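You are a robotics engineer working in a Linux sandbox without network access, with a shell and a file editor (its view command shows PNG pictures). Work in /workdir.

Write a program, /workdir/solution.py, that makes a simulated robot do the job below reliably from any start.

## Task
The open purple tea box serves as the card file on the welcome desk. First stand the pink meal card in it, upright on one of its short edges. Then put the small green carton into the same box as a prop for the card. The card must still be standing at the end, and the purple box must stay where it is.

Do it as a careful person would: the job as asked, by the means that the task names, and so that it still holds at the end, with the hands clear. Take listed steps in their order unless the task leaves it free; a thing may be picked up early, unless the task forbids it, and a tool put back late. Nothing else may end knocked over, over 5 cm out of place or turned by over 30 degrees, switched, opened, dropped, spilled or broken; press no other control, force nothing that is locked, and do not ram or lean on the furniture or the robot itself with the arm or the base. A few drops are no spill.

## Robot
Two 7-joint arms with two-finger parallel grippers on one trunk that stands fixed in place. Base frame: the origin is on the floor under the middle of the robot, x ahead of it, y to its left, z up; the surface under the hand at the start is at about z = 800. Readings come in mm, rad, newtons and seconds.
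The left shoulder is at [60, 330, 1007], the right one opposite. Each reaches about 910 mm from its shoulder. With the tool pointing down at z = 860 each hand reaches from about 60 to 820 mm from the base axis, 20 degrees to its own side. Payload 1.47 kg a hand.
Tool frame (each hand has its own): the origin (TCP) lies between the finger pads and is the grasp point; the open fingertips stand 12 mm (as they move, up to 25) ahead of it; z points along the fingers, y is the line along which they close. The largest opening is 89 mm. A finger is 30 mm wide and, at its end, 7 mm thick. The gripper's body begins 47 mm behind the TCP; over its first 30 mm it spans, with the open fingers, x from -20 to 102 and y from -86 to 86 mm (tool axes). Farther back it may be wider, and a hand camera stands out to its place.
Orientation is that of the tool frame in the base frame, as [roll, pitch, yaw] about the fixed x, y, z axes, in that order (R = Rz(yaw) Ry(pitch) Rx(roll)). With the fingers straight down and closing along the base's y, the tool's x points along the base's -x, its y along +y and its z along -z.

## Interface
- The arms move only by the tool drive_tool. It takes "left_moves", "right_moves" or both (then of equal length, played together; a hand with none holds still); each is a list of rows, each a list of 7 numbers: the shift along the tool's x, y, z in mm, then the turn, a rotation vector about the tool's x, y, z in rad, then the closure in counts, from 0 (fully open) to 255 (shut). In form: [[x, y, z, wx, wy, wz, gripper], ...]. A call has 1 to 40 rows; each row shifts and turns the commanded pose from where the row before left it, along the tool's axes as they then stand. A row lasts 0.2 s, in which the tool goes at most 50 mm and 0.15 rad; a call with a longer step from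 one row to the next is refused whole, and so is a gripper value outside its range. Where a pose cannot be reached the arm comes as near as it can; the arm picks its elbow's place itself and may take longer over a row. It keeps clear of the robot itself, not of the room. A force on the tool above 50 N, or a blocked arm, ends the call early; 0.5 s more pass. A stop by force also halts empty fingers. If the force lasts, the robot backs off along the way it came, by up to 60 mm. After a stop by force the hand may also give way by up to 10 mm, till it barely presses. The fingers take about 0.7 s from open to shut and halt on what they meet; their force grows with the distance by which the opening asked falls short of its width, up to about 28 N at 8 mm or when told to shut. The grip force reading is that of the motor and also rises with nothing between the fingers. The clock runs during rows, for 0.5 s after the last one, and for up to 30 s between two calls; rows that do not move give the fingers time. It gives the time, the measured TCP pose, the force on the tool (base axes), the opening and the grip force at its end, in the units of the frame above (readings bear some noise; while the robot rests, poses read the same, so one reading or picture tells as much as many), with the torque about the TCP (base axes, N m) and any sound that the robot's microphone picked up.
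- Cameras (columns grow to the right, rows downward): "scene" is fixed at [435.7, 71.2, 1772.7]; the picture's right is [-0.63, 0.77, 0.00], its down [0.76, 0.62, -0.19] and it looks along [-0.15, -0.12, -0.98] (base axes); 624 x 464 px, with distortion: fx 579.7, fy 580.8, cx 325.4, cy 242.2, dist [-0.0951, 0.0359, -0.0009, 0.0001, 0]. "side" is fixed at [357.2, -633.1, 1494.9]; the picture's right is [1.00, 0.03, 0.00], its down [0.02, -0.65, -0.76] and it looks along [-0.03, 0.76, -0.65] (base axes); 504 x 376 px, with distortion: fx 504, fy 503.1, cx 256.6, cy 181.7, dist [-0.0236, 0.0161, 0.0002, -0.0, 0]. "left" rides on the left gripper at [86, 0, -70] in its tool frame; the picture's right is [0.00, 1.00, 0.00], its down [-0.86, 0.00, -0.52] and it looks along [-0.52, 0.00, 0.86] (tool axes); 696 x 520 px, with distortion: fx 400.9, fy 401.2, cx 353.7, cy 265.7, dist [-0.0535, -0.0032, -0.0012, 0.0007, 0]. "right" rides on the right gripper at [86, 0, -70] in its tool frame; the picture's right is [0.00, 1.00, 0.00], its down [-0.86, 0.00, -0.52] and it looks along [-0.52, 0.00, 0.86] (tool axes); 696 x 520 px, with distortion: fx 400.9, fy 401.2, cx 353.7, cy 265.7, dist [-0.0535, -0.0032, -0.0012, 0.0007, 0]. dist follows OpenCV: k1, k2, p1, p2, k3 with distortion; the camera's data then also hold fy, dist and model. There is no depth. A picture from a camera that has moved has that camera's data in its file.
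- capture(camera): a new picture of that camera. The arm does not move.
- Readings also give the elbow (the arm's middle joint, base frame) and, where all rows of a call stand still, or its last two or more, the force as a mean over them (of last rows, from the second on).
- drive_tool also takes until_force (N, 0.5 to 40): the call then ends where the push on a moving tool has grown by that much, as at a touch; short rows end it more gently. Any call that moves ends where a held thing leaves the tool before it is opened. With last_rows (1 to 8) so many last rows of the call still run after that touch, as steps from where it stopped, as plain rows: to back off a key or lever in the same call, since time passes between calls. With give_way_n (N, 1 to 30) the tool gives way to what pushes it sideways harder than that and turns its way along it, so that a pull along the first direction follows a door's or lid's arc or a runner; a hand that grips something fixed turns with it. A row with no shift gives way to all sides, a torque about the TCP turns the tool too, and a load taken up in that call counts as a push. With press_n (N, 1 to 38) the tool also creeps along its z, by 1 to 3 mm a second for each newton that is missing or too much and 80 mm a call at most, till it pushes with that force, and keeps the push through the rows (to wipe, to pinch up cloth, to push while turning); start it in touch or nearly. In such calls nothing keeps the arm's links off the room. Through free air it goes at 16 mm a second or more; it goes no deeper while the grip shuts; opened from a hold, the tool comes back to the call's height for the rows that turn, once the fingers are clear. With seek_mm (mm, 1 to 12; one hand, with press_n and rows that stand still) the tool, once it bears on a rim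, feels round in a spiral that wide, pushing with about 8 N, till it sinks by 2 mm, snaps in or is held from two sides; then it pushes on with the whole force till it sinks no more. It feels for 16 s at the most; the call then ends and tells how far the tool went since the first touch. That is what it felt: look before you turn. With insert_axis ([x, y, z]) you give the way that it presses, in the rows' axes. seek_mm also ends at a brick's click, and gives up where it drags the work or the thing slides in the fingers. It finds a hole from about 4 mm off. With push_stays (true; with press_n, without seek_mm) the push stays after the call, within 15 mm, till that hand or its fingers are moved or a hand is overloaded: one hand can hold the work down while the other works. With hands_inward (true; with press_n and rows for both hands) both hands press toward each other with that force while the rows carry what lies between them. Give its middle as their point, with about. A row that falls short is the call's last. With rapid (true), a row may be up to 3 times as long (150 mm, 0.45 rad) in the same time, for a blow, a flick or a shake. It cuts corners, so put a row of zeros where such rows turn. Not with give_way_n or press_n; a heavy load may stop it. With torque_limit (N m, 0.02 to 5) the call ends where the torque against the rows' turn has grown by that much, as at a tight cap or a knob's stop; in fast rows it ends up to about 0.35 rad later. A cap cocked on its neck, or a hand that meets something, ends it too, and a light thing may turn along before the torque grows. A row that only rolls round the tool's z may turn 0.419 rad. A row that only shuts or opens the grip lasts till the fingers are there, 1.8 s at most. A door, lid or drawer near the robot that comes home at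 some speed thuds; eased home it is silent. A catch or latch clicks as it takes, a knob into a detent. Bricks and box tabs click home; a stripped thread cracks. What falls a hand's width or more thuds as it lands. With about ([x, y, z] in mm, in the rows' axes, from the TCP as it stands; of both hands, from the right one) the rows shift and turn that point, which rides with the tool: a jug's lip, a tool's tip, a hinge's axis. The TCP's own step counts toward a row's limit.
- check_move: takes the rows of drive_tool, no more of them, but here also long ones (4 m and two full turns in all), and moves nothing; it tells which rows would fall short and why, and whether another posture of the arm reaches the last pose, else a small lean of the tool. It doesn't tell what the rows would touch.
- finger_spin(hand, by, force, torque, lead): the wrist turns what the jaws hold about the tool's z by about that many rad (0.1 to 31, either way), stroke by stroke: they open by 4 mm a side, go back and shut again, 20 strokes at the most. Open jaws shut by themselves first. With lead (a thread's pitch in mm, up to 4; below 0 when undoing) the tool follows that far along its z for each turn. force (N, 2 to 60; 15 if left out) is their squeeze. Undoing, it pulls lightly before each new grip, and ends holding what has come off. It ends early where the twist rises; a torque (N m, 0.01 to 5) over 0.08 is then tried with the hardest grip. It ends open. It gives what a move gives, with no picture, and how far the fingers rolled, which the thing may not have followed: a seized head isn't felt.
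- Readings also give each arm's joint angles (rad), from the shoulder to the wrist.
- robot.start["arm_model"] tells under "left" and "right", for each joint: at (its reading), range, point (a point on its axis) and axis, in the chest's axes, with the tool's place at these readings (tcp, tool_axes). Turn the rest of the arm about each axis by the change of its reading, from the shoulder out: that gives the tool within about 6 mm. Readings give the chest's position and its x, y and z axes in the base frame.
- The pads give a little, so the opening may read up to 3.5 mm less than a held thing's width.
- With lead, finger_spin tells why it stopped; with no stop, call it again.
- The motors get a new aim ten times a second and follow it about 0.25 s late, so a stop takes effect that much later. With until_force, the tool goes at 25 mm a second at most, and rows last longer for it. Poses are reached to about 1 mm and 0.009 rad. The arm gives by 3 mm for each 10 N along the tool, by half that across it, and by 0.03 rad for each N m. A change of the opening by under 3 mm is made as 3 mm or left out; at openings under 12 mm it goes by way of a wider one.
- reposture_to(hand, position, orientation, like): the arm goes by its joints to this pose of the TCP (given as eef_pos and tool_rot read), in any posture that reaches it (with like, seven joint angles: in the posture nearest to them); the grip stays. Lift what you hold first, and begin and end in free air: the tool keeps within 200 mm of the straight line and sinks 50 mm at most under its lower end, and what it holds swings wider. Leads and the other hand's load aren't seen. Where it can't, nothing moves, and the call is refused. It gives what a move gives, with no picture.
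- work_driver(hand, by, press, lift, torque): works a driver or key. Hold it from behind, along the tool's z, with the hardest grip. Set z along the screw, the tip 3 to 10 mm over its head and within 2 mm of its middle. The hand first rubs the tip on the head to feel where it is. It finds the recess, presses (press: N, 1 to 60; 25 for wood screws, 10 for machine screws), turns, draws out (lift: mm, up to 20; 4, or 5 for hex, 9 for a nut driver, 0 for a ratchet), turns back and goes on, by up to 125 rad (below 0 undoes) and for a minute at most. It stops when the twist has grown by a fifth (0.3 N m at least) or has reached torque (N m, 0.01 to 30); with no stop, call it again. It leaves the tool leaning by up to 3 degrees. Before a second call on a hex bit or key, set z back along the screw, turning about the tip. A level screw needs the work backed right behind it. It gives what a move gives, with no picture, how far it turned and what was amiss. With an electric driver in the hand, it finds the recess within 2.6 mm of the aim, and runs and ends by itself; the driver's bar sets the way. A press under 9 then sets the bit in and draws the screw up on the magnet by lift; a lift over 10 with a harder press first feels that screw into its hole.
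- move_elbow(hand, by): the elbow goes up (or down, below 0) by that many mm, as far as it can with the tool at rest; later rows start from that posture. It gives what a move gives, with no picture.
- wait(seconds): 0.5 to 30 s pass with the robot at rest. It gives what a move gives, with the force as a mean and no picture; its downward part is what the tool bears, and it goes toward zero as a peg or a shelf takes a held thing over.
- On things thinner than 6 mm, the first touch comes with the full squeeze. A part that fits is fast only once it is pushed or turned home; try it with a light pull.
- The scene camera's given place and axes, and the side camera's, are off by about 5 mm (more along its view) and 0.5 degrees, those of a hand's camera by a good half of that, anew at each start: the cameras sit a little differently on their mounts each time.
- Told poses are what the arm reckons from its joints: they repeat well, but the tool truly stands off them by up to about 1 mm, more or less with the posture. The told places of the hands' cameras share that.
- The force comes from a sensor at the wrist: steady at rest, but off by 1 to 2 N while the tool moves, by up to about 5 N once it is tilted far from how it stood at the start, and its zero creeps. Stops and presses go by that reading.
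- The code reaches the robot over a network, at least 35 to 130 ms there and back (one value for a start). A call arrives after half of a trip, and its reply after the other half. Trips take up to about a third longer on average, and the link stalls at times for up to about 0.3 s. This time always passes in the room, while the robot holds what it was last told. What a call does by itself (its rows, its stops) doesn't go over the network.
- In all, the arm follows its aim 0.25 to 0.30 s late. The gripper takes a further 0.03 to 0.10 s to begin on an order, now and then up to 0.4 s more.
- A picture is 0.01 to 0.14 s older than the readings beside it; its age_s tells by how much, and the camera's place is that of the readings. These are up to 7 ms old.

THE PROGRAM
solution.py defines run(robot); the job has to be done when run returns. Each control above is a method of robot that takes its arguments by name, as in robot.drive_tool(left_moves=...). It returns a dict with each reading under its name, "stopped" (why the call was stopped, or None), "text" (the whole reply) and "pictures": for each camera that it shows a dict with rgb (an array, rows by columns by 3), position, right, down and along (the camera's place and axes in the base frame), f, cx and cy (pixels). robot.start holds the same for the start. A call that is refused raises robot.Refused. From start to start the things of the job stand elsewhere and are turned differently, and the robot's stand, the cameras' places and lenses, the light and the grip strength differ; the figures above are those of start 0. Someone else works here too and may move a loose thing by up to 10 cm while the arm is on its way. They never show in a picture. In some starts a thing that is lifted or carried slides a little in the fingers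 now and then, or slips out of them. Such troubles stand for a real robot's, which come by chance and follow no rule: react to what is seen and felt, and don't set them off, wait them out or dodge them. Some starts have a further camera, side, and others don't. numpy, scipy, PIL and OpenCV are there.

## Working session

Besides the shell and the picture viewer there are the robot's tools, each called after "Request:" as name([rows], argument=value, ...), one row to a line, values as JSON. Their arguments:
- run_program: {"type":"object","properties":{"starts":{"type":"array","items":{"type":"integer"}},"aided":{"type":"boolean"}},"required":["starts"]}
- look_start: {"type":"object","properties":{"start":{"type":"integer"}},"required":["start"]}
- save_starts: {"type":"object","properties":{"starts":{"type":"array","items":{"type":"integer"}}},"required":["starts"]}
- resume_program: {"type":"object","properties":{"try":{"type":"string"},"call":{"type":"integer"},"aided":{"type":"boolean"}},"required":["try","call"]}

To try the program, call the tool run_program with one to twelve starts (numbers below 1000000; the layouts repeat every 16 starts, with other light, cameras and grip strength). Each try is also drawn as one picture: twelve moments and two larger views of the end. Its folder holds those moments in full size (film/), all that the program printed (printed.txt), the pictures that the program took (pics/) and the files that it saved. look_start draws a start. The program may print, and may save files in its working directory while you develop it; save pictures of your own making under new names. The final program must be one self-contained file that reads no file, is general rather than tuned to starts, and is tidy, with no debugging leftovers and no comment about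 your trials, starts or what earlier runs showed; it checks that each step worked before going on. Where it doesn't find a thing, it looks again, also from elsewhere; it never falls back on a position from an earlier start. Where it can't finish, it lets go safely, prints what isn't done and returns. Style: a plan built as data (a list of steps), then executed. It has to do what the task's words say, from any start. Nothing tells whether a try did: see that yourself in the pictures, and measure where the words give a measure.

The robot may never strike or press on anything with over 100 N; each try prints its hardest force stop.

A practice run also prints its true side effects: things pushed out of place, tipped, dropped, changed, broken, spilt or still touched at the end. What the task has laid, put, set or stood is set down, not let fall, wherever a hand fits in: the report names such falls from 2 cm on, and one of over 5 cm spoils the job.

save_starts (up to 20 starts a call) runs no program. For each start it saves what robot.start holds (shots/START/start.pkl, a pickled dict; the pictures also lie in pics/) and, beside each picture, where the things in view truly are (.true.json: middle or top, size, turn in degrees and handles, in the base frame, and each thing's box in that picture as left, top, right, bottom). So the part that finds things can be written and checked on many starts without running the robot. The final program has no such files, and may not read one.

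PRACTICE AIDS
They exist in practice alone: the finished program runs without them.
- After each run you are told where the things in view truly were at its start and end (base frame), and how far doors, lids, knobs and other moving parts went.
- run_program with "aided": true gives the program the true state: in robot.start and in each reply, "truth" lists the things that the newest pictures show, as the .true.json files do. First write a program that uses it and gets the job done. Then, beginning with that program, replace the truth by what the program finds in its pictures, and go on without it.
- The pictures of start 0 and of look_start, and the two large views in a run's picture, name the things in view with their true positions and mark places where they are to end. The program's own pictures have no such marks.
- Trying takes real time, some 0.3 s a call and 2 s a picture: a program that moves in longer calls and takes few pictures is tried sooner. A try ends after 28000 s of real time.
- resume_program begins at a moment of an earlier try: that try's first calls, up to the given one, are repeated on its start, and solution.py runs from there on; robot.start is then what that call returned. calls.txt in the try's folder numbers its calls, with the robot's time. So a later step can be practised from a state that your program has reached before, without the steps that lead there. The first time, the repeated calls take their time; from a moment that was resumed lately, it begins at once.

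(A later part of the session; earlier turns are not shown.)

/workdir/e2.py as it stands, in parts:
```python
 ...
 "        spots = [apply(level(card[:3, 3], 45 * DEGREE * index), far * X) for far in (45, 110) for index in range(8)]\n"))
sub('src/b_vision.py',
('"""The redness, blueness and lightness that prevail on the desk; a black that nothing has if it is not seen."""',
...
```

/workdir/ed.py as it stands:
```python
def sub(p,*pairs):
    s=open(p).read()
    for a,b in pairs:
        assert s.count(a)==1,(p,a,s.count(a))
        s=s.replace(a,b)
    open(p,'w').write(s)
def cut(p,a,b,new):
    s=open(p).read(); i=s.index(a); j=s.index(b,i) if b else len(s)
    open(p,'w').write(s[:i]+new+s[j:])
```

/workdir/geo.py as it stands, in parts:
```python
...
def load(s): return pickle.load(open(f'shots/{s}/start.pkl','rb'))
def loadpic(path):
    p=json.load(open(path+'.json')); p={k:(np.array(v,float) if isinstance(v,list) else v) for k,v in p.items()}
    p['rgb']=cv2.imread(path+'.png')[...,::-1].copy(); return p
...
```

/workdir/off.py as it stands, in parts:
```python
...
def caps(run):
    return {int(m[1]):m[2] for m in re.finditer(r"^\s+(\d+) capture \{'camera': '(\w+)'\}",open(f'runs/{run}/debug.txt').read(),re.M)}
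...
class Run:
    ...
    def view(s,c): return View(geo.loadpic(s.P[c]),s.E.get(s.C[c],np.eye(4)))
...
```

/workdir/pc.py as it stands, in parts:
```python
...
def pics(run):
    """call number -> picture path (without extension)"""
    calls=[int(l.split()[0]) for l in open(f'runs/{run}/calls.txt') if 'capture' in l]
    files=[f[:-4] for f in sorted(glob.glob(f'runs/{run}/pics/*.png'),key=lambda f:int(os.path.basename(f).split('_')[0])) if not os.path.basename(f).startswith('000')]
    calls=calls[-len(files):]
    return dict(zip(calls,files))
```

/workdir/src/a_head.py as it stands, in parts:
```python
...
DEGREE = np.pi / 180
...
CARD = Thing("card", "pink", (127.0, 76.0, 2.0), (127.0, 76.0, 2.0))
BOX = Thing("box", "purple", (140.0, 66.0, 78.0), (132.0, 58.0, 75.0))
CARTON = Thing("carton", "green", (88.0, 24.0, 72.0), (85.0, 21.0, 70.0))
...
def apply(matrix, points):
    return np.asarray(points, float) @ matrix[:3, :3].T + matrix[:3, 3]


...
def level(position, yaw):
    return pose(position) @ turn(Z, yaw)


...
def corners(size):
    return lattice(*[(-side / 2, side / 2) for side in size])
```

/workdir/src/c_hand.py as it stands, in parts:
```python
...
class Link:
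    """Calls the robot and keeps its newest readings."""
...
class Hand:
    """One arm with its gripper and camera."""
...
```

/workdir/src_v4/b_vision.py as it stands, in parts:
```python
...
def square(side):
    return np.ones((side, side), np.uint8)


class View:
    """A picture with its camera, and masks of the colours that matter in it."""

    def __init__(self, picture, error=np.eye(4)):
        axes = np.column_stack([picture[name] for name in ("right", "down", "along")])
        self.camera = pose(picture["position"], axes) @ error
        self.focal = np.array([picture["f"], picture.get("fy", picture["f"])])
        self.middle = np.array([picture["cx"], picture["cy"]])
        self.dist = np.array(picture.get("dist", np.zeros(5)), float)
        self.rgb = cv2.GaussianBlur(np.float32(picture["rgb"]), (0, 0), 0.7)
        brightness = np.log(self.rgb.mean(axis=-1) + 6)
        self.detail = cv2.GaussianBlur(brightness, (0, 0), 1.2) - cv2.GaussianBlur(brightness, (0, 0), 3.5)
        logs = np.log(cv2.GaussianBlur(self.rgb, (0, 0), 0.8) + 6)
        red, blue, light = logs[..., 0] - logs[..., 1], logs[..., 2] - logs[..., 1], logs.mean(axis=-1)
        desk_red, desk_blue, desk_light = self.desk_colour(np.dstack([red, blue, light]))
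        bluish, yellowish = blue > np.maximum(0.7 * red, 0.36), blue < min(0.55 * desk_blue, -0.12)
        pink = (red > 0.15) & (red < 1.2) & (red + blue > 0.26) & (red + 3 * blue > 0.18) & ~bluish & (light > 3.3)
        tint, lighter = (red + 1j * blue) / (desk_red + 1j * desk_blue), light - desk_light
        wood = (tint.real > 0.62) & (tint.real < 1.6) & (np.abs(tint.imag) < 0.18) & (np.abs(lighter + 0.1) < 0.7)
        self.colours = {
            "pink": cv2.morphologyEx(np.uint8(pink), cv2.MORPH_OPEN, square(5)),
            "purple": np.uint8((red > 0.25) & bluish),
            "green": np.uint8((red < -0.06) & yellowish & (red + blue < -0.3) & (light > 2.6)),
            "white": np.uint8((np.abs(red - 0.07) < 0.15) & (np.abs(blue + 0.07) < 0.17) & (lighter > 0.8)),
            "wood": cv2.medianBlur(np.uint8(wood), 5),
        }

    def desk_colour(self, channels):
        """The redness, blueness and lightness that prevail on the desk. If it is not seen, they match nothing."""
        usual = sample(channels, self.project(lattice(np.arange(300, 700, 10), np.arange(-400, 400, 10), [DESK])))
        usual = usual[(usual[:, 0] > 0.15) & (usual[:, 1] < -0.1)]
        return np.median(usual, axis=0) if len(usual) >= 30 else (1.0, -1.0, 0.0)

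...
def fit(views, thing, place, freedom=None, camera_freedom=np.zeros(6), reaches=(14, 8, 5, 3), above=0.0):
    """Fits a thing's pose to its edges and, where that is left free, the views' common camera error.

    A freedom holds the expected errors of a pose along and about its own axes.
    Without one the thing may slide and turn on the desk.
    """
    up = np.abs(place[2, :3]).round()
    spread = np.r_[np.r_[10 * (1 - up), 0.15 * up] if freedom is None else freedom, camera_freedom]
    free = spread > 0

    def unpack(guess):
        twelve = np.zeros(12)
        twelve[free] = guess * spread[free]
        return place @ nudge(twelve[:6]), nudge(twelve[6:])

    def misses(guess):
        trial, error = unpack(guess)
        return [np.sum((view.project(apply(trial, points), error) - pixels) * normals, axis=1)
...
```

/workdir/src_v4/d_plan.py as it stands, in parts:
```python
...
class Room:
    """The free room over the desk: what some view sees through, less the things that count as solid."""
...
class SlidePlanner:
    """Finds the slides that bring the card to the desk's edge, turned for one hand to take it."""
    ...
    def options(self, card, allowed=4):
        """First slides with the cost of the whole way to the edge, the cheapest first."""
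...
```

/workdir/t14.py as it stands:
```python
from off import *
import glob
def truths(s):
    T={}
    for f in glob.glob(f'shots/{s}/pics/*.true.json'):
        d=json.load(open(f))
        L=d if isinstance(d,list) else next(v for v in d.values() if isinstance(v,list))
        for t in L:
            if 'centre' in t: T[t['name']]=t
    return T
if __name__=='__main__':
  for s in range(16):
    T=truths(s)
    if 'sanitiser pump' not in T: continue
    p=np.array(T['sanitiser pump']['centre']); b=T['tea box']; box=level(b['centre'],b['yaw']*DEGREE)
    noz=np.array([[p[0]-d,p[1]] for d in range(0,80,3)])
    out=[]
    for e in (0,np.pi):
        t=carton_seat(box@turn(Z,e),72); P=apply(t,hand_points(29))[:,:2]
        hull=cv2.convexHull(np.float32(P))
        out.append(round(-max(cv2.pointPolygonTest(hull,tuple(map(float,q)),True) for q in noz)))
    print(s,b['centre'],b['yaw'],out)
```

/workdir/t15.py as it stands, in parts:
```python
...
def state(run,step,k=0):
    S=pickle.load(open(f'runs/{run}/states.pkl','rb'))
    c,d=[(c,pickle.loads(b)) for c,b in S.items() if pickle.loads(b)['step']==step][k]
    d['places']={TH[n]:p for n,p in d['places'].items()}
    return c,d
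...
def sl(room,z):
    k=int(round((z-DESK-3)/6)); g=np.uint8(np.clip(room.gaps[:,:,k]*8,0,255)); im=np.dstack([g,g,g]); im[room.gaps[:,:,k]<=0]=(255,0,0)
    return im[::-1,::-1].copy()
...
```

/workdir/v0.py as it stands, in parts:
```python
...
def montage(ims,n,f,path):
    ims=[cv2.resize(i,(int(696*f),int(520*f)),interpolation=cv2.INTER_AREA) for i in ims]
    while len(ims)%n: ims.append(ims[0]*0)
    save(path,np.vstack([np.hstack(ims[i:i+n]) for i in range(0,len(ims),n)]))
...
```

View /workdir/runs/055_start87/film.png

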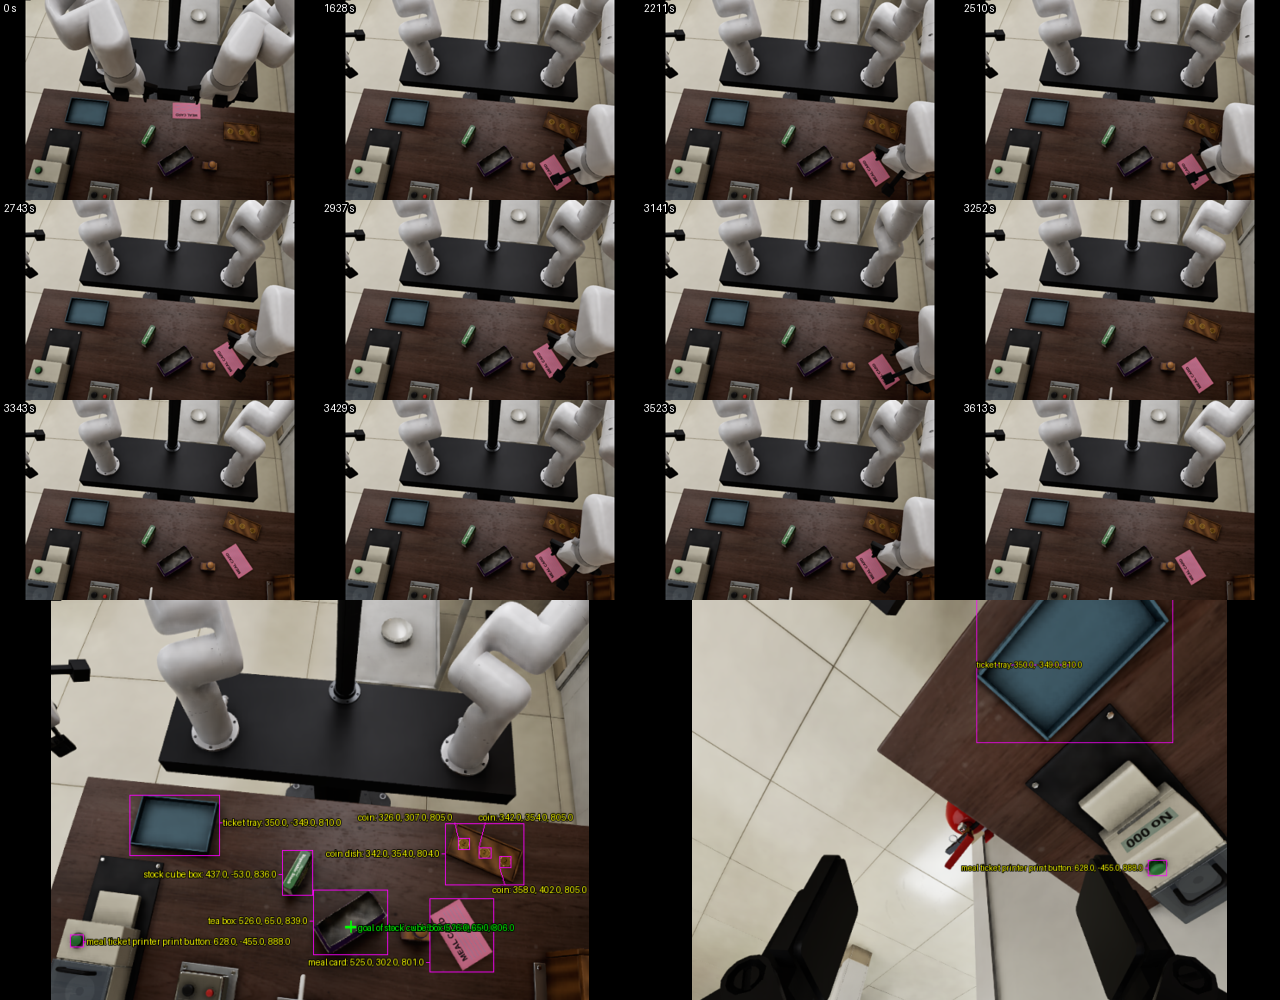

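```bash
cd /workdir && grep -v "fit " runs/055_start87/debug.txt | awk '/^    279 /{f=1} f' | grep -v "^    [0-9]* [lr] " | cut -c1-190 | head -70; cat t29.py | head -30; grep FULL runs/055_start97/debug.txt | cut -c1-900
```

```text
TROUBLE the card has slipped out of the left hand
STEP bring the card within grasp call 281 real 772
    284 capture {'camera': 'left'}
    287 capture {'camera': 'left'}
  confirm box [525.5  65.2 839. ] [  0.    0.  128.1]  (0.0s)
  inspect_box None inside False  carton  (9.9s)
  best_seat left [11.4  0.   1.   0. ] (1.1s)
  best_seat right [11.9  0.   1.   3.1] (1.0s)
    288 capture {'camera': 'scene'}
    289 capture {'camera': 'side'}
  search card [502.4 257.6 801. ] (3.8s)
    292 capture {'camera': 'left'}
    295 capture {'camera': 'left'}
  locate card [509.8 259.7 812.2] [-160.4    0.1 -158.8]  (15.0s)
    296 capture {'camera': 'scene'}
    297 capture {'camera': 'side'}
    300 capture {'camera': 'scene'}
    301 capture {'camera': 'side'}
    306 capture {'camera': 'left'}
  confirm card [509.1 259.8 812.1] [-160.4    0.1 -158.9]  (0.0s)
  slide_card left 25.0 [590.1 297.3 830.5] [-180.     0.  -158.8] way [-84.5  -9.2   0. ] swing 0 cost 29.0 (31.2s)
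    316 capture {'camera': 'left'}
    319 capture {'camera': 'left'}
  locate card [433.5 252.8 801. ] [ 0.   0.  20.6]  (11.0s)
    320 capture {'camera': 'scene'}
    321 capture {'camera': 'side'}
    324 capture {'camera': 'scene'}
    325 capture {'camera': 'side'}
    330 capture {'camera': 'left'}
  confirm card [433.5 252.4 801. ] [ 0.   0.  20.6]  (0.0s)
  slide_card left 88.8 [433.5 252.8 814.5] [180.    0.  -69.4] way [ 0. 45.  0.] swing 13 cost 25.7 (45.0s)
    340 capture {'camera': 'left'}
    343 capture {'camera': 'left'}
  locate card [434.5 291.9 801. ] [ 0.   0.  34.6]  (10.4s)
    344 capture {'camera': 'scene'}
    345 capture {'camera': 'side'}
    348 capture {'camera': 'scene'}
    349 capture {'camera': 'side'}
    354 capture {'camera': 'left'}
  confirm card [433.8 291.6 801. ] [ 0.   0.  34.6]  (0.0s)
  slide_card left 25.0 [447.5 291.9 827.3] [-180.    0. -135.] way [45.  0.  0.] swing 0 cost 2.6 (37.1s)
    364 capture {'camera': 'left'}
    367 capture {'camera': 'left'}
  locate card [478.6 293.  801. ] [ 0.   0.  34.8]  (11.0s)
    368 capture {'camera': 'scene'}
    369 capture {'camera': 'side'}
    372 capture {'camera': 'scene'}
    373 capture {'camera': 'side'}
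    378 capture {'camera': 'left'}
  confirm card [478.2 292.6 801. ] [ 0.   0.  34.8]  (0.0s)
  slide_card left 25.0 [491.6 293.1 827.3] [-180.    0. -135.] way [31.8 31.8  0. ] swing 0 cost 1.3 (32.0s)
    388 capture {'camera': 'left'}
    391 capture {'camera': 'left'}
  locate card [511.7 325.2 801. ] [ 0.   0.  35.1]  (8.8s)
    392 capture {'camera': 'scene'}
    393 capture {'camera': 'side'}
    396 capture {'camera': 'scene'}
    397 capture {'camera': 'side'}
    402 capture {'camera': 'left'}
  confirm card [511.4 324.4 801. ] [ 0.   0.  35.2]  (0.0s)
  slide_card left 25.0 [524.7 325.2 827.3] [180.   0. -90.] way [45.  0.  0.] swing 0 cost 4.5 (32.5s)
    412 capture {'camera': 'left'}
    415 capture {'camera': 'left'}
  locate card [555.8 325.2 801. ] [ 0.  0. 35.]  (9.3s)
    416 capture {'camera': 'scene'}
    417 capture {'camera': 'side'}
    420 reposture_to left [300.4, 469.9, 1119.9] el 1232 [0.5, -0.9, -0.6, 2.1, -0.4, 1.8, -2.3] None
    421 capture {'camera': 'scene'}
    422 capture {'camera': 'side'}
    427 capture {'camera': 'left'}
from t15 import *
import os,re
from multiprocessing import Pool
def chan(v):
    logs = np.log(cv2.GaussianBlur(v.rgb, (0, 0), 0.8) + 6)
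    return np.dstack([logs[..., 0] - logs[..., 1], logs[..., 2] - logs[..., 1], logs.mean(axis=-1)])
def one(run):
    D=open(f'runs/{run}/debug.txt').read(); R=Run.__new__(Run); R.P=pc.pics(run); R.C=caps(run); R.E={}
    out=[]; L=D.split('\n'); last=[]; card=None
    for l in L:
        m=re.match(r"\s+(\d+) capture",l)
        if m: last.append(int(m[1]))
        if l.strip().startswith('fit card') or l.strip().startswith('locate card'):
            n=[float(x) for x in re.findall(r'-?\d+\.?\d*',l)]; card=pose(n[:3],Rotation.from_euler('xyz',n[3:6],degrees=True).as_matrix())
        kind='S' if l.strip().startswith('inspect_box') and card is not None and stands(card) else 'F' if l.strip().startswith('locate card') and not any(o[0]=='F' for o in out) else None
        if kind:
            for k in last[-2:]:
                v=R.view(k); c=chan(v); d=v.desk_colour(c)
                if kind=='S' and abs(apply(inverse(card),v.camera[:3,3])[2])<30: continue
                up=np.sign(card[2,0]) if kind=='S' else 1
                p=sample(c,v.project(apply(card,lattice(up*np.arange(25,58,3),np.arange(-30,31,4),[0]))))
                desk=sample(c,v.project(lattice(np.arange(320,640,6),np.arange(-250,250,6),[DESK]))); desk=desk[(desk[:,0]>.15)&(desk[:,1]<0.4*d[1])&(desk[:,2]>3.3)]
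                out.append((kind,k,*d,*np.median(p,0),np.percentile(p[:,1],10),np.percentile(desk[:,1],99)))
    return run,out
if __name__=='__main__':
    A=[]
    with Pool(2) as p:
        for r,o in p.imap(one,sorted(r for r in os.listdir('runs') if r[:3] in('036','042','043','045'))): A+=[(r,*x) for x in o]
    pickle.dump(A,open('cols.pkl','wb'))
FULL clock: 105.0 | left_eef_pos: [299.4, 469.9, 1119.0] | left_tool_rot: [-3.138, 0.003, -2.267] | left_ft_force: [0.1, -0.1, 0.0] | left_wrist_torque: [0.02, 0.02, 0.0] | left_width: 88.7 | left_grasp_force: 0.0 | left_joint angles: [0.438, -0.853, -0.536, 2.152, -0.401, 1.745, -2.276] | left_elbow: [-102.0, 435.0, 1233.7] | right_eef_pos: [337.5, 92.6, 814.7] | right_tool_rot: [-3.138, 0.0, 1.606] | right_ft_force: [-0.4, -0.6, 1.7] | right_wrist_torque: [0.02, -0.06, -0.03] | right_width: 88.7 | right_grasp_force: 0.3 | right_joint angles: [0.843, 0.335, 0.152, 2.086, -0.07, 0.726, -0.567] | right_elbow: [150.9, -216.2, 1266.9] | right joints allow a turn about the tool's z of: [4.363, -3.142] | chest position: [0.1, 0.0, 1007.1] | chest axes: [[1.0, 0.0, 0.0], [0.0, 1.0, 0.0], [0.0, 0.0, 1.0]] | stops so far: 1, the hardest at 50 N | stopped in row 6 (right hand): the force on the t
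```

```bash
cd /workdir && cat > t38.py <<'E'
from t15 import *
run='055_start87'; R=Run(run); c,d=state(run,'bring the card within grasp',2)
class Rb: pass
rb=Rb(); rb.start=pickle.load(open(f'shots/7/start.pkl','rb')); link=Link(rb); hands=[Hand(link,'left'),Hand(link,'right')]
def mk(calls,card):
    P=dict(d['places']); P[CARD]=card
    return Room([R.view(k) for k in calls],d['edge'],P,(BOX,CARTON)),P
if __name__=='__main__':
    card=level((433.5,252.8,801),20.6*DEGREE)
    room,P=mk([306,316,319,324,325],card)
    ims=[]
    for z in (803,821,845,875):
        im=cv2.resize(sl(room,z),None,fx=4,fy=4,interpolation=cv2.INTER_NEAREST)
        px=lambda x,y:(int((160.5-(y+480)/6)*4),int((111.5-(x-180)/6)*4))
        cv2.polylines(im,[np.int32([px(*p[:2]) for p in apply(card,corners(CARD.size))[[0,2,6,4]]])],True,(0,0,255))
        ims.append(im)
    ims+=[geo.gam(np.uint8(R.view(k).rgb),.7) for k in (316,319)]
    montage(ims,3,.75)
    for h in hands:
        pl=SlidePlanner(room,d['edge'],hands,h,[])
        for cst,o in pl.options(card)[:4]: print(h.name,round(cst,1),o.hand.name,o.way,round(o.swing/DEGREE),round(o.cost,1))
        for cst,o in pl.options(card,2)[:4]: print('  2:',h.name,round(cst,1),o.hand.name,o.way,round(o.swing/DEGREE),round(o.cost,1))
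E
python t38.py
```

```text
left 177.8 left [ 0. 45.  0.] 14 25.6
left 178.9 left [77.8 77.8  0. ] 14 37.2
left 182.9 left [31.8 31.8  0. ] 14 36.9
left 191.6 left [45.  0.  0.] 14 44.0
  2: left 206.7 left [-52.5   2.5   0. ] 14 43.1
  2: left 240.2 left [-52.5 -32.5   0. ] 14 73.0
  2: left 245.2 left [-52.4 -67.5   0. ] 14 77.7
  2: left 257.8 left [-82.5   2.4   0. ] 14 89.6
right 189.2 left [77.8 77.8  0. ] -54 32.6
right 205.1 left [110.   0.   0.] -54 36.4
right 253.5 left [-110.    0.    0.] -54 72.8
right 280.2 left [ 77.8 -77.8   0. ] -54 100.4
  2: right 294.0 left [ -81.7 -437.6    0. ] -54 133.3
  2: right 296.2 left [ -81.6 -472.6    0. ] -54 134.6
  2: right 298.4 left [-106.7 -437.7    0. ] -54 131.1
  2: right 299.6 left [ -51.7 -437.5    0. ] -54 145.7
```

View /workdir/pics/m.png

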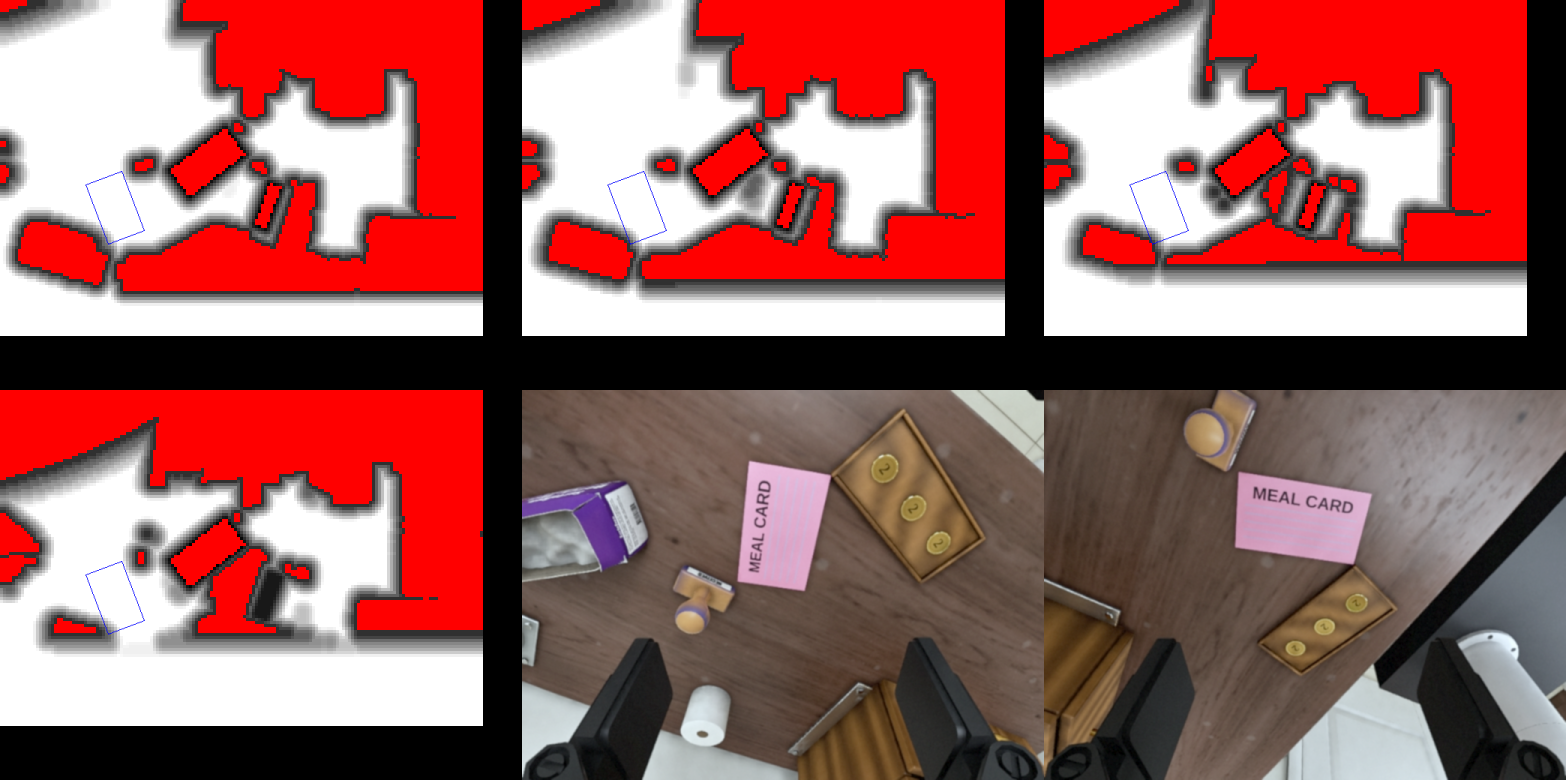

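```bash
cd /workdir && cat t35.py | head -20; cat > t39.py <<'E'
from t15 import *
run=sys.argv[1]; R=Run.__new__(Run); R.P=pc.pics(run); R.C=caps(run); R.E={}
ims=[];ms=[]
for k in map(int,sys.argv[2:]):
    v=R.view(k); im=geo.gam(np.uint8(v.rgb),.7); m=im.copy(); m[v.colours['wood']>0]=(0,160,0); ims.append(im); ms.append(m)
    logs = np.log(cv2.GaussianBlur(v.rgb, (0, 0), 0.8) + 6)
    print(k,np.round(v.desk_colour(np.dstack([logs[..., 0] - logs[..., 1], logs[..., 2] - logs[..., 1], logs.mean(axis=-1)])),2).tolist())
montage(ims+ms,len(ims),.7)
E
python t39.py 055_start87 324 325 319
```

```text
from t32 import *
ims=[]
for f,col in [a.split(':') for a in sys.argv[1:]]:
    v=View(geo.loadpic(f)); im=geo.gam(np.uint8(v.rgb),.8).copy()
    cv2.drawContours(im,cv2.findContours(v.colours[col],cv2.RETR_LIST,cv2.CHAIN_APPROX_NONE)[0],-1,(255,255,0),1); ims.append(im)
montage(ims,3,.72)
324 [0.30000001192092896, -0.1599999964237213, 3.680000066757202]
325 [0.3499999940395355, -0.25, 3.5399999618530273]
319 [0.28999999165534973, -0.20999999344348907, 3.9200000762939453]
```

View /workdir/pics/m.png

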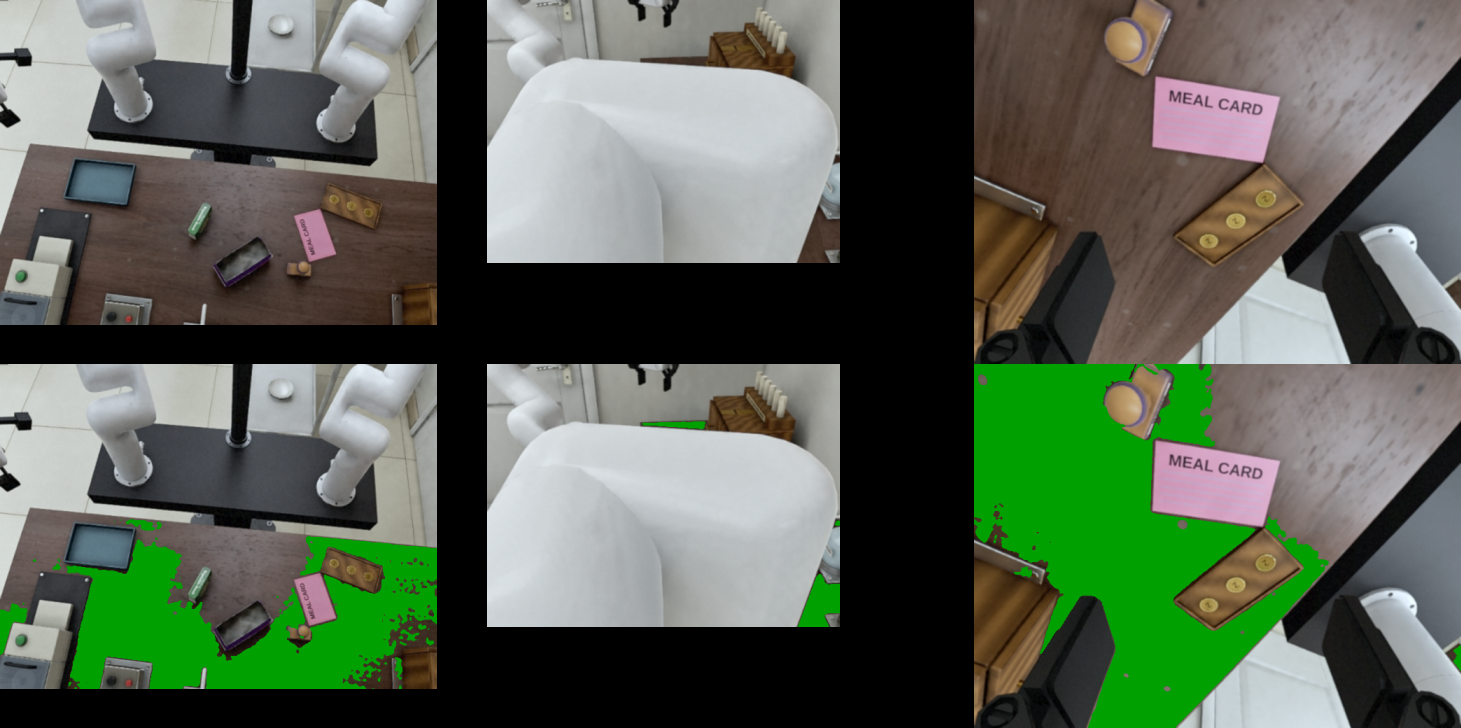

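```bash
cd /workdir && ls shots/1000/pics | head; ls runs/055_start87/pics | wc -l; ls runs/046_start77/ ; cat t32.py | head -20; nproc; cat > t40.py <<'E'
from t15 import *
import glob
def chan(v):
    logs = np.log(cv2.GaussianBlur(v.rgb, (0, 0), 0.8) + 6)
    return np.dstack([logs[..., 0] - logs[..., 1], logs[..., 2] - logs[..., 1], logs.mean(axis=-1)])
def spread(mask,channels,tol=(0.05,0.05,0.2),n=12,k=13):
    small=cv2.medianBlur(channels,5)[::3,::3]; m=mask[::3,::3]>0
    m=cv2.morphologyEx(np.uint8(m),cv2.MORPH_OPEN,square(7))
    for _ in range(n):
        w=cv2.blur(np.float32(m),(k,k))[...,None]
        near=cv2.blur(small*m[...,None],(k,k))/np.maximum(w,1e-3)
        m|=((np.abs(small-near)<tol)&(w>0.1)).all(axis=-1)
    return cv2.medianBlur(mask|cv2.resize(m,mask.shape[::-1],interpolation=cv2.INTER_NEAREST),5)
def files():
    F=sorted(glob.glob('shots/10*/pics/*.png'))
    for r in sorted(glob.glob('runs/055_*')):
        F+=sorted(glob.glob(r+'/pics/*.png'))[:70]
    return [f[:-4] for f in F]
def show(F,cols=4,s=.55):
    ims=[]
    for f in F:
        v=View(geo.loadpic(f)); im=geo.gam(np.uint8(v.rgb),.7).copy(); o=v.colours['wood']; m=spread(o,chan(v))
        im[(m>0)&(o==0)]=im[(m>0)&(o==0)]*.6+np.array((0,0,100)); im[o>0]=im[o>0]*.6+np.array((0,60,0)); ims.append(im)
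    montage(ims,cols,s)
if __name__=='__main__':
    P=pc.pics('055_start87'); t=time.time()
    show([P[k] for k in (324,319,316,306,284,287,292,295)]); print(time.time()-t)
E
python t40.py
```

```text
000_left.json
000_left.png
000_left.true.json
000_right.json
000_right.png
000_right.true.json
000_scene.json
000_scene.png
000_scene.true.json
000_side.json
1056
calls.txt
debug.txt
film.png
printed.txt
solution.py
states.pkl
from t15 import *
import os,glob
from multiprocessing import Pool
def chan(v):
    logs = np.log(cv2.GaussianBlur(v.rgb, (0, 0), 0.8) + 6)
    return np.dstack([logs[..., 0] - logs[..., 1], logs[..., 2] - logs[..., 1], logs.mean(axis=-1)])
TT={s:truths(s) for s in range(16)}
def hull(v,place,size):
    m=np.zeros(v.rgb.shape[:2],np.uint8); P=apply(place,corners(size))
    if (apply(inverse(v.camera),P)[:,2]<50).any(): return m>0
    return cv2.fillConvexPoly(m,cv2.convexHull(np.int32(v.project(P))),1)>0
def one(a):
    s,f=a; v=View(geo.loadpic(f)); c=chan(v); r,b,l=c[...,0],c[...,1],c[...,2]; T=TT[s%16]; out={'s':s,'f':f,'desk':np.array(v.desk_colour(c))}
    for key,n,th,loose,size in (('card','meal card',CARD,(r+b>.25)&(r>.1)&(l>4.2),(100,55,0)),('box','tea box',BOX,(b>.25)&(b>r*.8)&(r>0),(130,56,70)),('carton','stock cube box',CARTON,(r<.1)&(r+b<-.2)&(l>2.4),(82,18,66))):
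        m=hull(v,level(T[n]['centre'],T[n]['yaw']*DEGREE),size); k=cv2.erode(np.uint8(m&loose),square(3))>0
        if k.sum()>100 and k.sum()>.15*m.sum(): out[key]=c[k][::max(1,k.sum()//200)]; out[key+'_hit']=v.colours[th.colour][k].mean()
    return out
def pictures():
    J=[(int(s),f[:-4]) for s in os.listdir('shots') for f in glob.glob(f'shots/{s}/pics/*.png')]
    for run in os.listdir('runs'):
2
0.7360522747039795
```

View /workdir/pics/m.png

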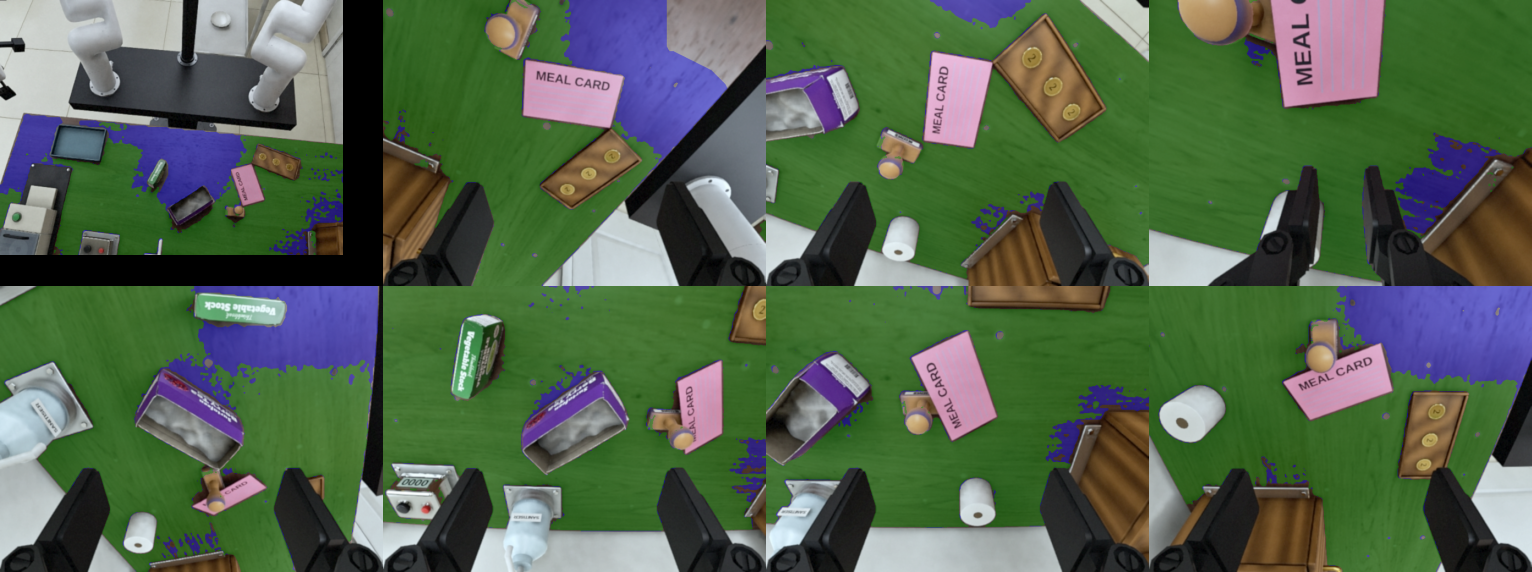

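```bash
cd /workdir && cat > t41.py <<'E'
from t40 import *
from multiprocessing import Pool
import t40,re
def one(f):
    v=View(geo.loadpic(f)); o=v.colours['wood']; c=chan(v); m=spread(o,c,n=30); a=cv2.morphologyEx(np.uint8((m>0)&(o==0)),cv2.MORPH_OPEN,square(7))>0
    d=v.desk_colour(c); t=(c[...,0]+1j*c[...,1])/(d[0]+1j*d[1])
    return f,a.mean(),(a&(c[...,1]<d[1]-.2)).sum(),(a&(c[...,0]<0.03)).sum(),(a&(v.colours['white']>0)).sum(),(a&(v.colours['pink']>0)).sum()
if __name__=='__main__':
    with Pool(2) as p: A=p.map(one,files(),8)
    pickle.dump(A,open('grow.pkl','wb')); print(len(A)); F=[]
    for k in range(1,6):
        seen=set(); n=0
        for a in sorted(A,key=lambda a:-a[k]):
            s=a[0].split('/')[1]
            if s in seen or a[0] in F: continue
            seen.add(s); F.append(a[0]); print(k,a); n+=1
            if n==4: break
    spread.__defaults__=((0.05,0.05,0.2),30,13)
    show(F,4,.5)
E
time python t41.py
```

```text
1047
1 ('runs/055_start87/pics/074_left', np.float64(0.2425701812555261), np.int64(0), np.int64(1838), np.int64(9822), np.int64(9))
1 ('runs/055_start76/pics/022_right', np.float64(0.2320789124668435), np.int64(12279), np.int64(0), np.int64(118), np.int64(0))
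1 ('runs/055_start95/pics/123_left', np.float64(0.2233117816091954), np.int64(0), np.int64(0), np.int64(0), np.int64(0))
1 ('runs/055_start96/pics/170_left', np.float64(0.18446341732979665), np.int64(16958), np.int64(0), np.int64(0), np.int64(20))
2 ('runs/055_start95/pics/133_left', np.float64(0.16991876657824934), np.int64(44759), np.int64(0), np.int64(0), np.int64(0))
2 ('runs/055_start90/pics/152_left', np.float64(0.16898762157382846), np.int64(43343), np.int64(0), np.int64(0), np.int64(0))
2 ('runs/055_start91/pics/129_left', np.float64(0.14622292219274977), np.int64(40144), np.int64(0), np.int64(0), np.int64(807))
2 ('runs/055_start76/pics/217_right', np.float64(0.15460322723253758), np.int64(25789), np.int64(0), np.int64(0), np.int64(0))
3 ('runs/055_start87/pics/088_left', np.float64(0.09184902740937223), np.int64(0), np.int64(19209), np.int64(15348), np.int64(0))
3 ('shots/1024/pics/000_scene', np.float64(0.17690028183023873), np.int64(0), np.int64(18002), np.int64(41272), np.int64(24))
3 ('shots/1079/pics/000_scene', np.float64(0.07613215627763041), np.int64(1435), np.int64(3334), np.int64(7725), np.int64(0))
3 ('runs/055_start95/pics/087_right', np.float64(0.0819683908045977), np.int64(1392), np.int64(60), np.int64(7499), np.int64(0))
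4 ('runs/055_start87/pics/1027_left', np.float64(0.19561781609195403), np.int64(0), np.int64(11430), np.int64(29527), np.int64(48))
4 ('runs/055_start95/pics/194_right', np.float64(0.14664014146772766), np.int64(215), np.int64(0), np.int64(26051), np.int64(0))
4 ('runs/055_start96/pics/202_left', np.float64(0.1416749557913351), np.int64(0), np.int64(0), np.int64(22201), np.int64(0))
4 ('runs/055_start89/pics/050_left', np.float64(0.0948303492484527), np.int64(0), np.int64(0), np.int64(20475), np.int64(0))
5 ('runs/055_start92/pics/156_right', np.float64(0.05696562776304156), np.int64(6139), np.int64(0), np.int64(0), np.int64(1582))
5 ('runs/055_start89/pics/154_left', np.float64(0.1720407824933687), np.int64(18126), np.int64(0), np.int64(0), np.int64(564))
5 ('runs/055_start87/pics/030_right', np.float64(0.04270280725022104), np.int64(0), np.int64(0), np.int64(15), np.int64(195))
5 ('runs/055_start96/pics/030_right', np.float64(0.04743037135278515), np.int64(0), np.int64(0), np.int64(0), np.int64(84))
real	1m5.294s
user	1m55.491s
sys	0m6.951s
```

View /workdir/pics/m.png

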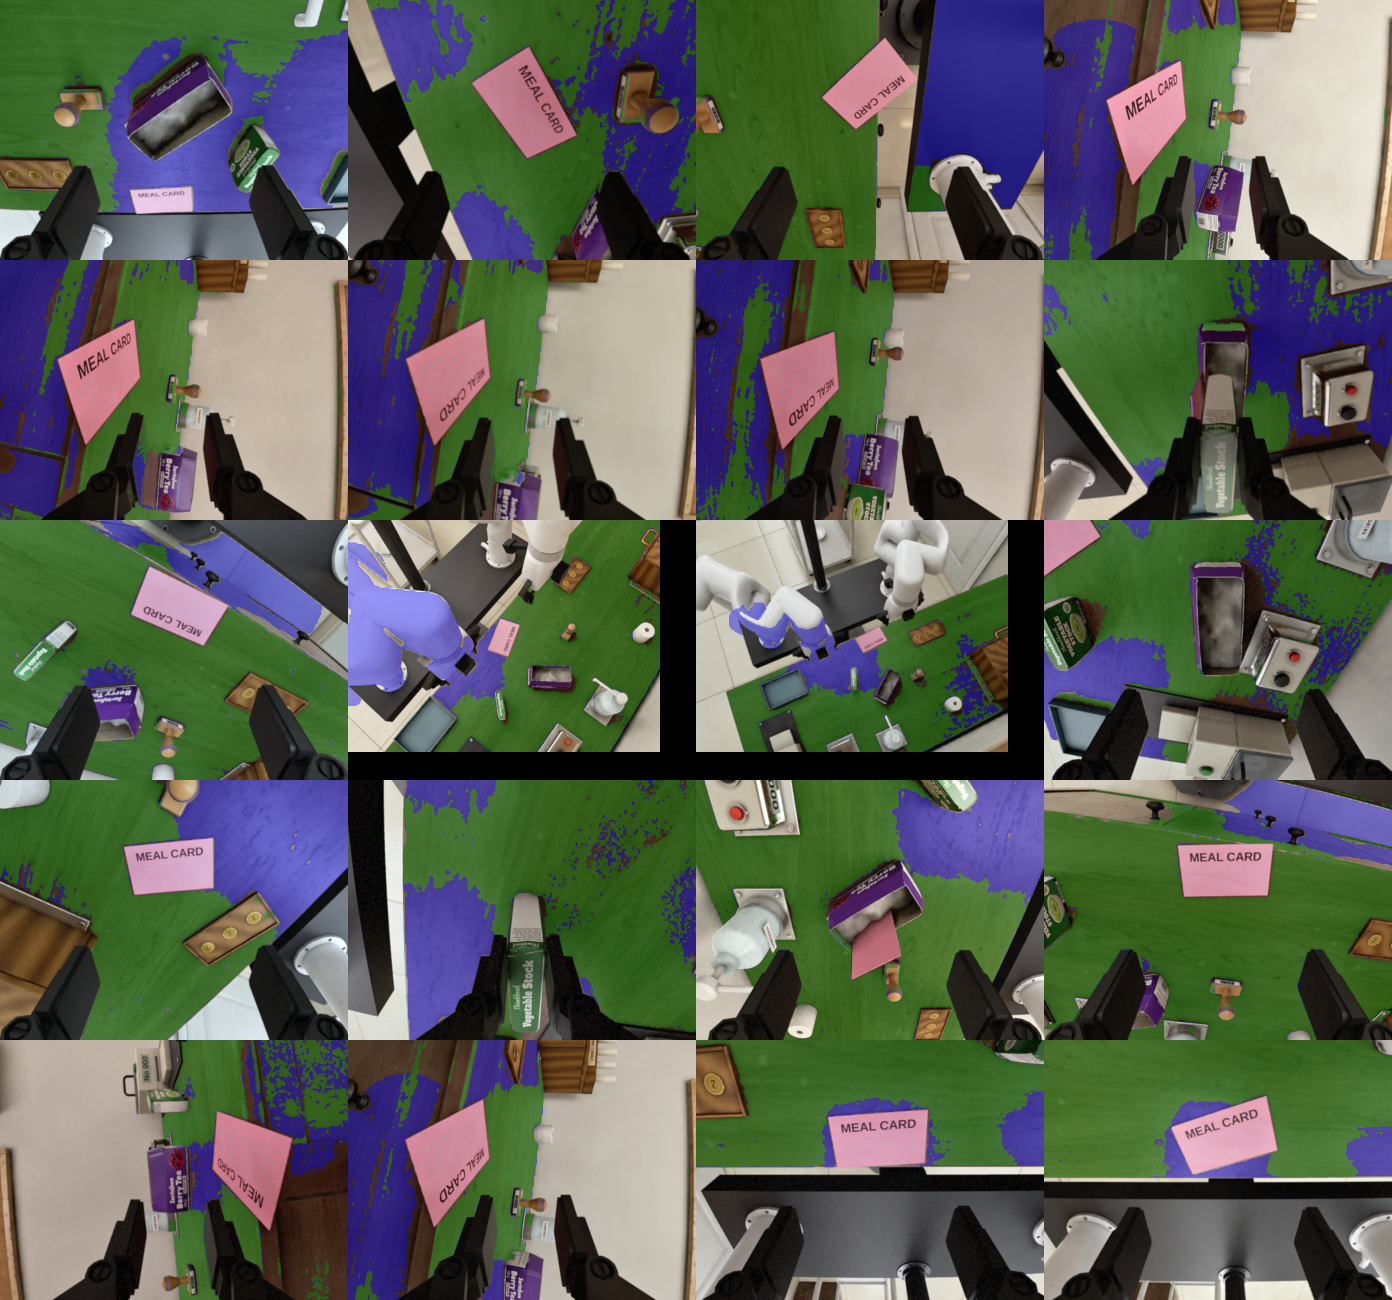

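```bash
cd /workdir && cat > t42.py <<'E'
from t40 import *
np.set_printoptions(precision=2)
for f in ['runs/055_start87/pics/074_left','runs/055_start87/pics/1027_left','runs/055_start95/pics/194_right','runs/055_start96/pics/202_left','runs/055_start95/pics/087_right','shots/1024/pics/000_scene','shots/1079/pics/000_scene','runs/055_start87/pics/088_left','runs/055_start89/pics/050_left']:
    v=View(geo.loadpic(f)); o=v.colours['wood']; c=chan(v); m=spread(o,c,n=30); a=cv2.morphologyEx(np.uint8((m>0)&(o==0)),cv2.MORPH_OPEN,square(7))>0
    d=v.desk_colour(c); t=(c[...,0]+1j*c[...,1])/(d[0]+1j*d[1]); a&=v.colours['white']>0
    print(f,d,'tint',np.percentile(t.real[a],[2,20,50,90]),'lighter',np.percentile(c[...,2][a]-d[2],[10,50,80,98]))
E
python t42.py
```

```text
runs/055_start87/pics/074_left [ 0.25 -0.17  4.04] tint [-0.02  0.03  0.09  0.21] lighter [0.81 0.86 0.92 1.01]
runs/055_start87/pics/1027_left [ 0.29 -0.2   4.01] tint [-0.07 -0.02  0.05  0.13] lighter [0.83 0.94 1.01 1.13]
runs/055_start95/pics/194_right [ 0.39 -0.24  3.71] tint [0.3  0.34 0.38 0.45] lighter [0.85 0.97 1.05 1.1 ]
runs/055_start96/pics/202_left [ 0.39 -0.3   4.04] tint [0.34 0.36 0.38 0.43] lighter [0.82 0.9  0.95 1.01]
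runs/055_start95/pics/087_right [ 0.33 -0.2   3.84] tint [0.21 0.32 0.43 0.5 ] lighter [0.82 0.9  0.97 1.03]
shots/1024/pics/000_scene [ 0.41 -0.3   3.97] tint [0.05 0.05 0.11 0.31] lighter [0.96 1.39 1.51 1.54]
shots/1079/pics/000_scene [ 0.35 -0.24  3.73] tint [0.02 0.08 0.18 0.38] lighter [0.86 1.12 1.39 1.53]
runs/055_start87/pics/088_left [ 0.29 -0.18  4.04] tint [0.05 0.07 0.09 0.14] lighter [0.83 0.95 1.01 1.05]
runs/055_start89/pics/050_left [ 0.41 -0.3   3.83] tint [0.37 0.39 0.41 0.46] lighter [0.87 1.09 1.16 1.2 ]
```

```bash
cd /workdir && python - <<'E'
from ed import sub
sub('src/b_vision.py',
('''class View:
''','''def spread(mask, channels, allowed):
    """Spreads a mask's largest patch over what differs from it only gradually, as sheen and shade do."""
    values, allowed = cv2.medianBlur(channels, 5)[1::3, 1::3], allowed[1::3, 1::3]
    labels = cv2.connectedComponents(cv2.morphologyEx(mask[1::3, 1::3], cv2.MORPH_OPEN, square(7)))[1]
    grown = labels == 1 + np.argmax(np.bincount(labels.ravel(), minlength=2)[1:])
    for _ in range(30):
        share = cv2.blur(np.float32(grown), (13, 13))[..., None]
        nearby = cv2.blur(values * grown[..., None], (13, 13)) / np.maximum(share, 0.1)
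        grown |= allowed & ((np.abs(values - nearby) < (0.05, 0.05, 0.2)) & (share > 0.1)).all(axis=-1)
    return cv2.medianBlur(mask | cv2.resize(np.uint8(grown), mask.shape[::-1], interpolation=cv2.INTER_NEAREST), 5)


class View:
'''),
('''        desk_red, desk_blue, desk_light = self.desk_colour(np.dstack([red, blue, light]))
''','''        channels = np.dstack([red, blue, light])
        desk_red, desk_blue, desk_light = self.desk_colour(channels)
'''),
('''        self.colours = {
''','''        wood = spread(cv2.medianBlur(np.uint8(wood), 5), channels, lighter < 1.25)
        white = (np.abs(red - 0.07) < 0.15) & (np.abs(blue + 0.07) < 0.17) & (lighter > 0.8)
        self.colours = {
'''),
('''            "white": np.uint8((np.abs(red - 0.07) < 0.15) & (np.abs(blue + 0.07) < 0.17) & (lighter > 0.8)),
            "wood": cv2.medianBlur(np.uint8(wood), 5),
''','''            "white": np.uint8(white > wood),
            "wood": wood,
'''),
('''    spread = np.r_[np.r_[10 * (1 - up), 0.15 * up] if freedom is None else freedom, camera_freedom]
    free = spread > 0
''','''    scales = np.r_[np.r_[10 * (1 - up), 0.15 * up] if freedom is None else freedom, camera_freedom]
    free = scales > 0
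'''),
('guess * spread[free]','guess * scales[free]'))
E
python t38.py; python - <<'E'
from t15 import *
p=geo.loadpic('runs/055_start87/pics/074_left'); t=time.time(); [View(p) for _ in range(5)]; print((time.time()-t)/5)
E
```

```text
left 3.8 left [-107.4  -67.7    0. ] 14 2.4
left 3.8 left [-82.4 -67.6   0. ] 14 2.2
left 3.9 left [-52.5 -32.5   0. ] 14 2.0
left 4.2 left [-107.3 -102.7    0. ] 14 2.8
  2: left 3.8 left [-107.4  -67.7    0. ] 14 2.4
  2: left 3.8 left [-82.4 -67.6   0. ] 14 2.2
  2: left 3.9 left [-52.5 -32.5   0. ] 14 2.0
  2: left 4.2 left [-107.3 -102.7    0. ] 14 2.8
right 12.5 left [-77.8 -77.8   0. ] -54 9.5
right 28.1 left [-77.8 -77.8   0. ] 0 2.8
right 28.5 left [-77.8 -77.8   0. ] 0 3.2
right 33.5 left [-106.9 -332.7    0. ] 0 22.8
  2: right 65.8 left [-107.  -262.7    0. ] -54 61.6
  2: right 78.9 left [-106.9 -297.7    0. ] -54 65.1
  2: right 81.7 left [-106.9 -332.7    0. ] -54 80.2
  2: right 83.4 left [-106.8 -367.7    0. ] -54 82.0
0.10168333053588867
```

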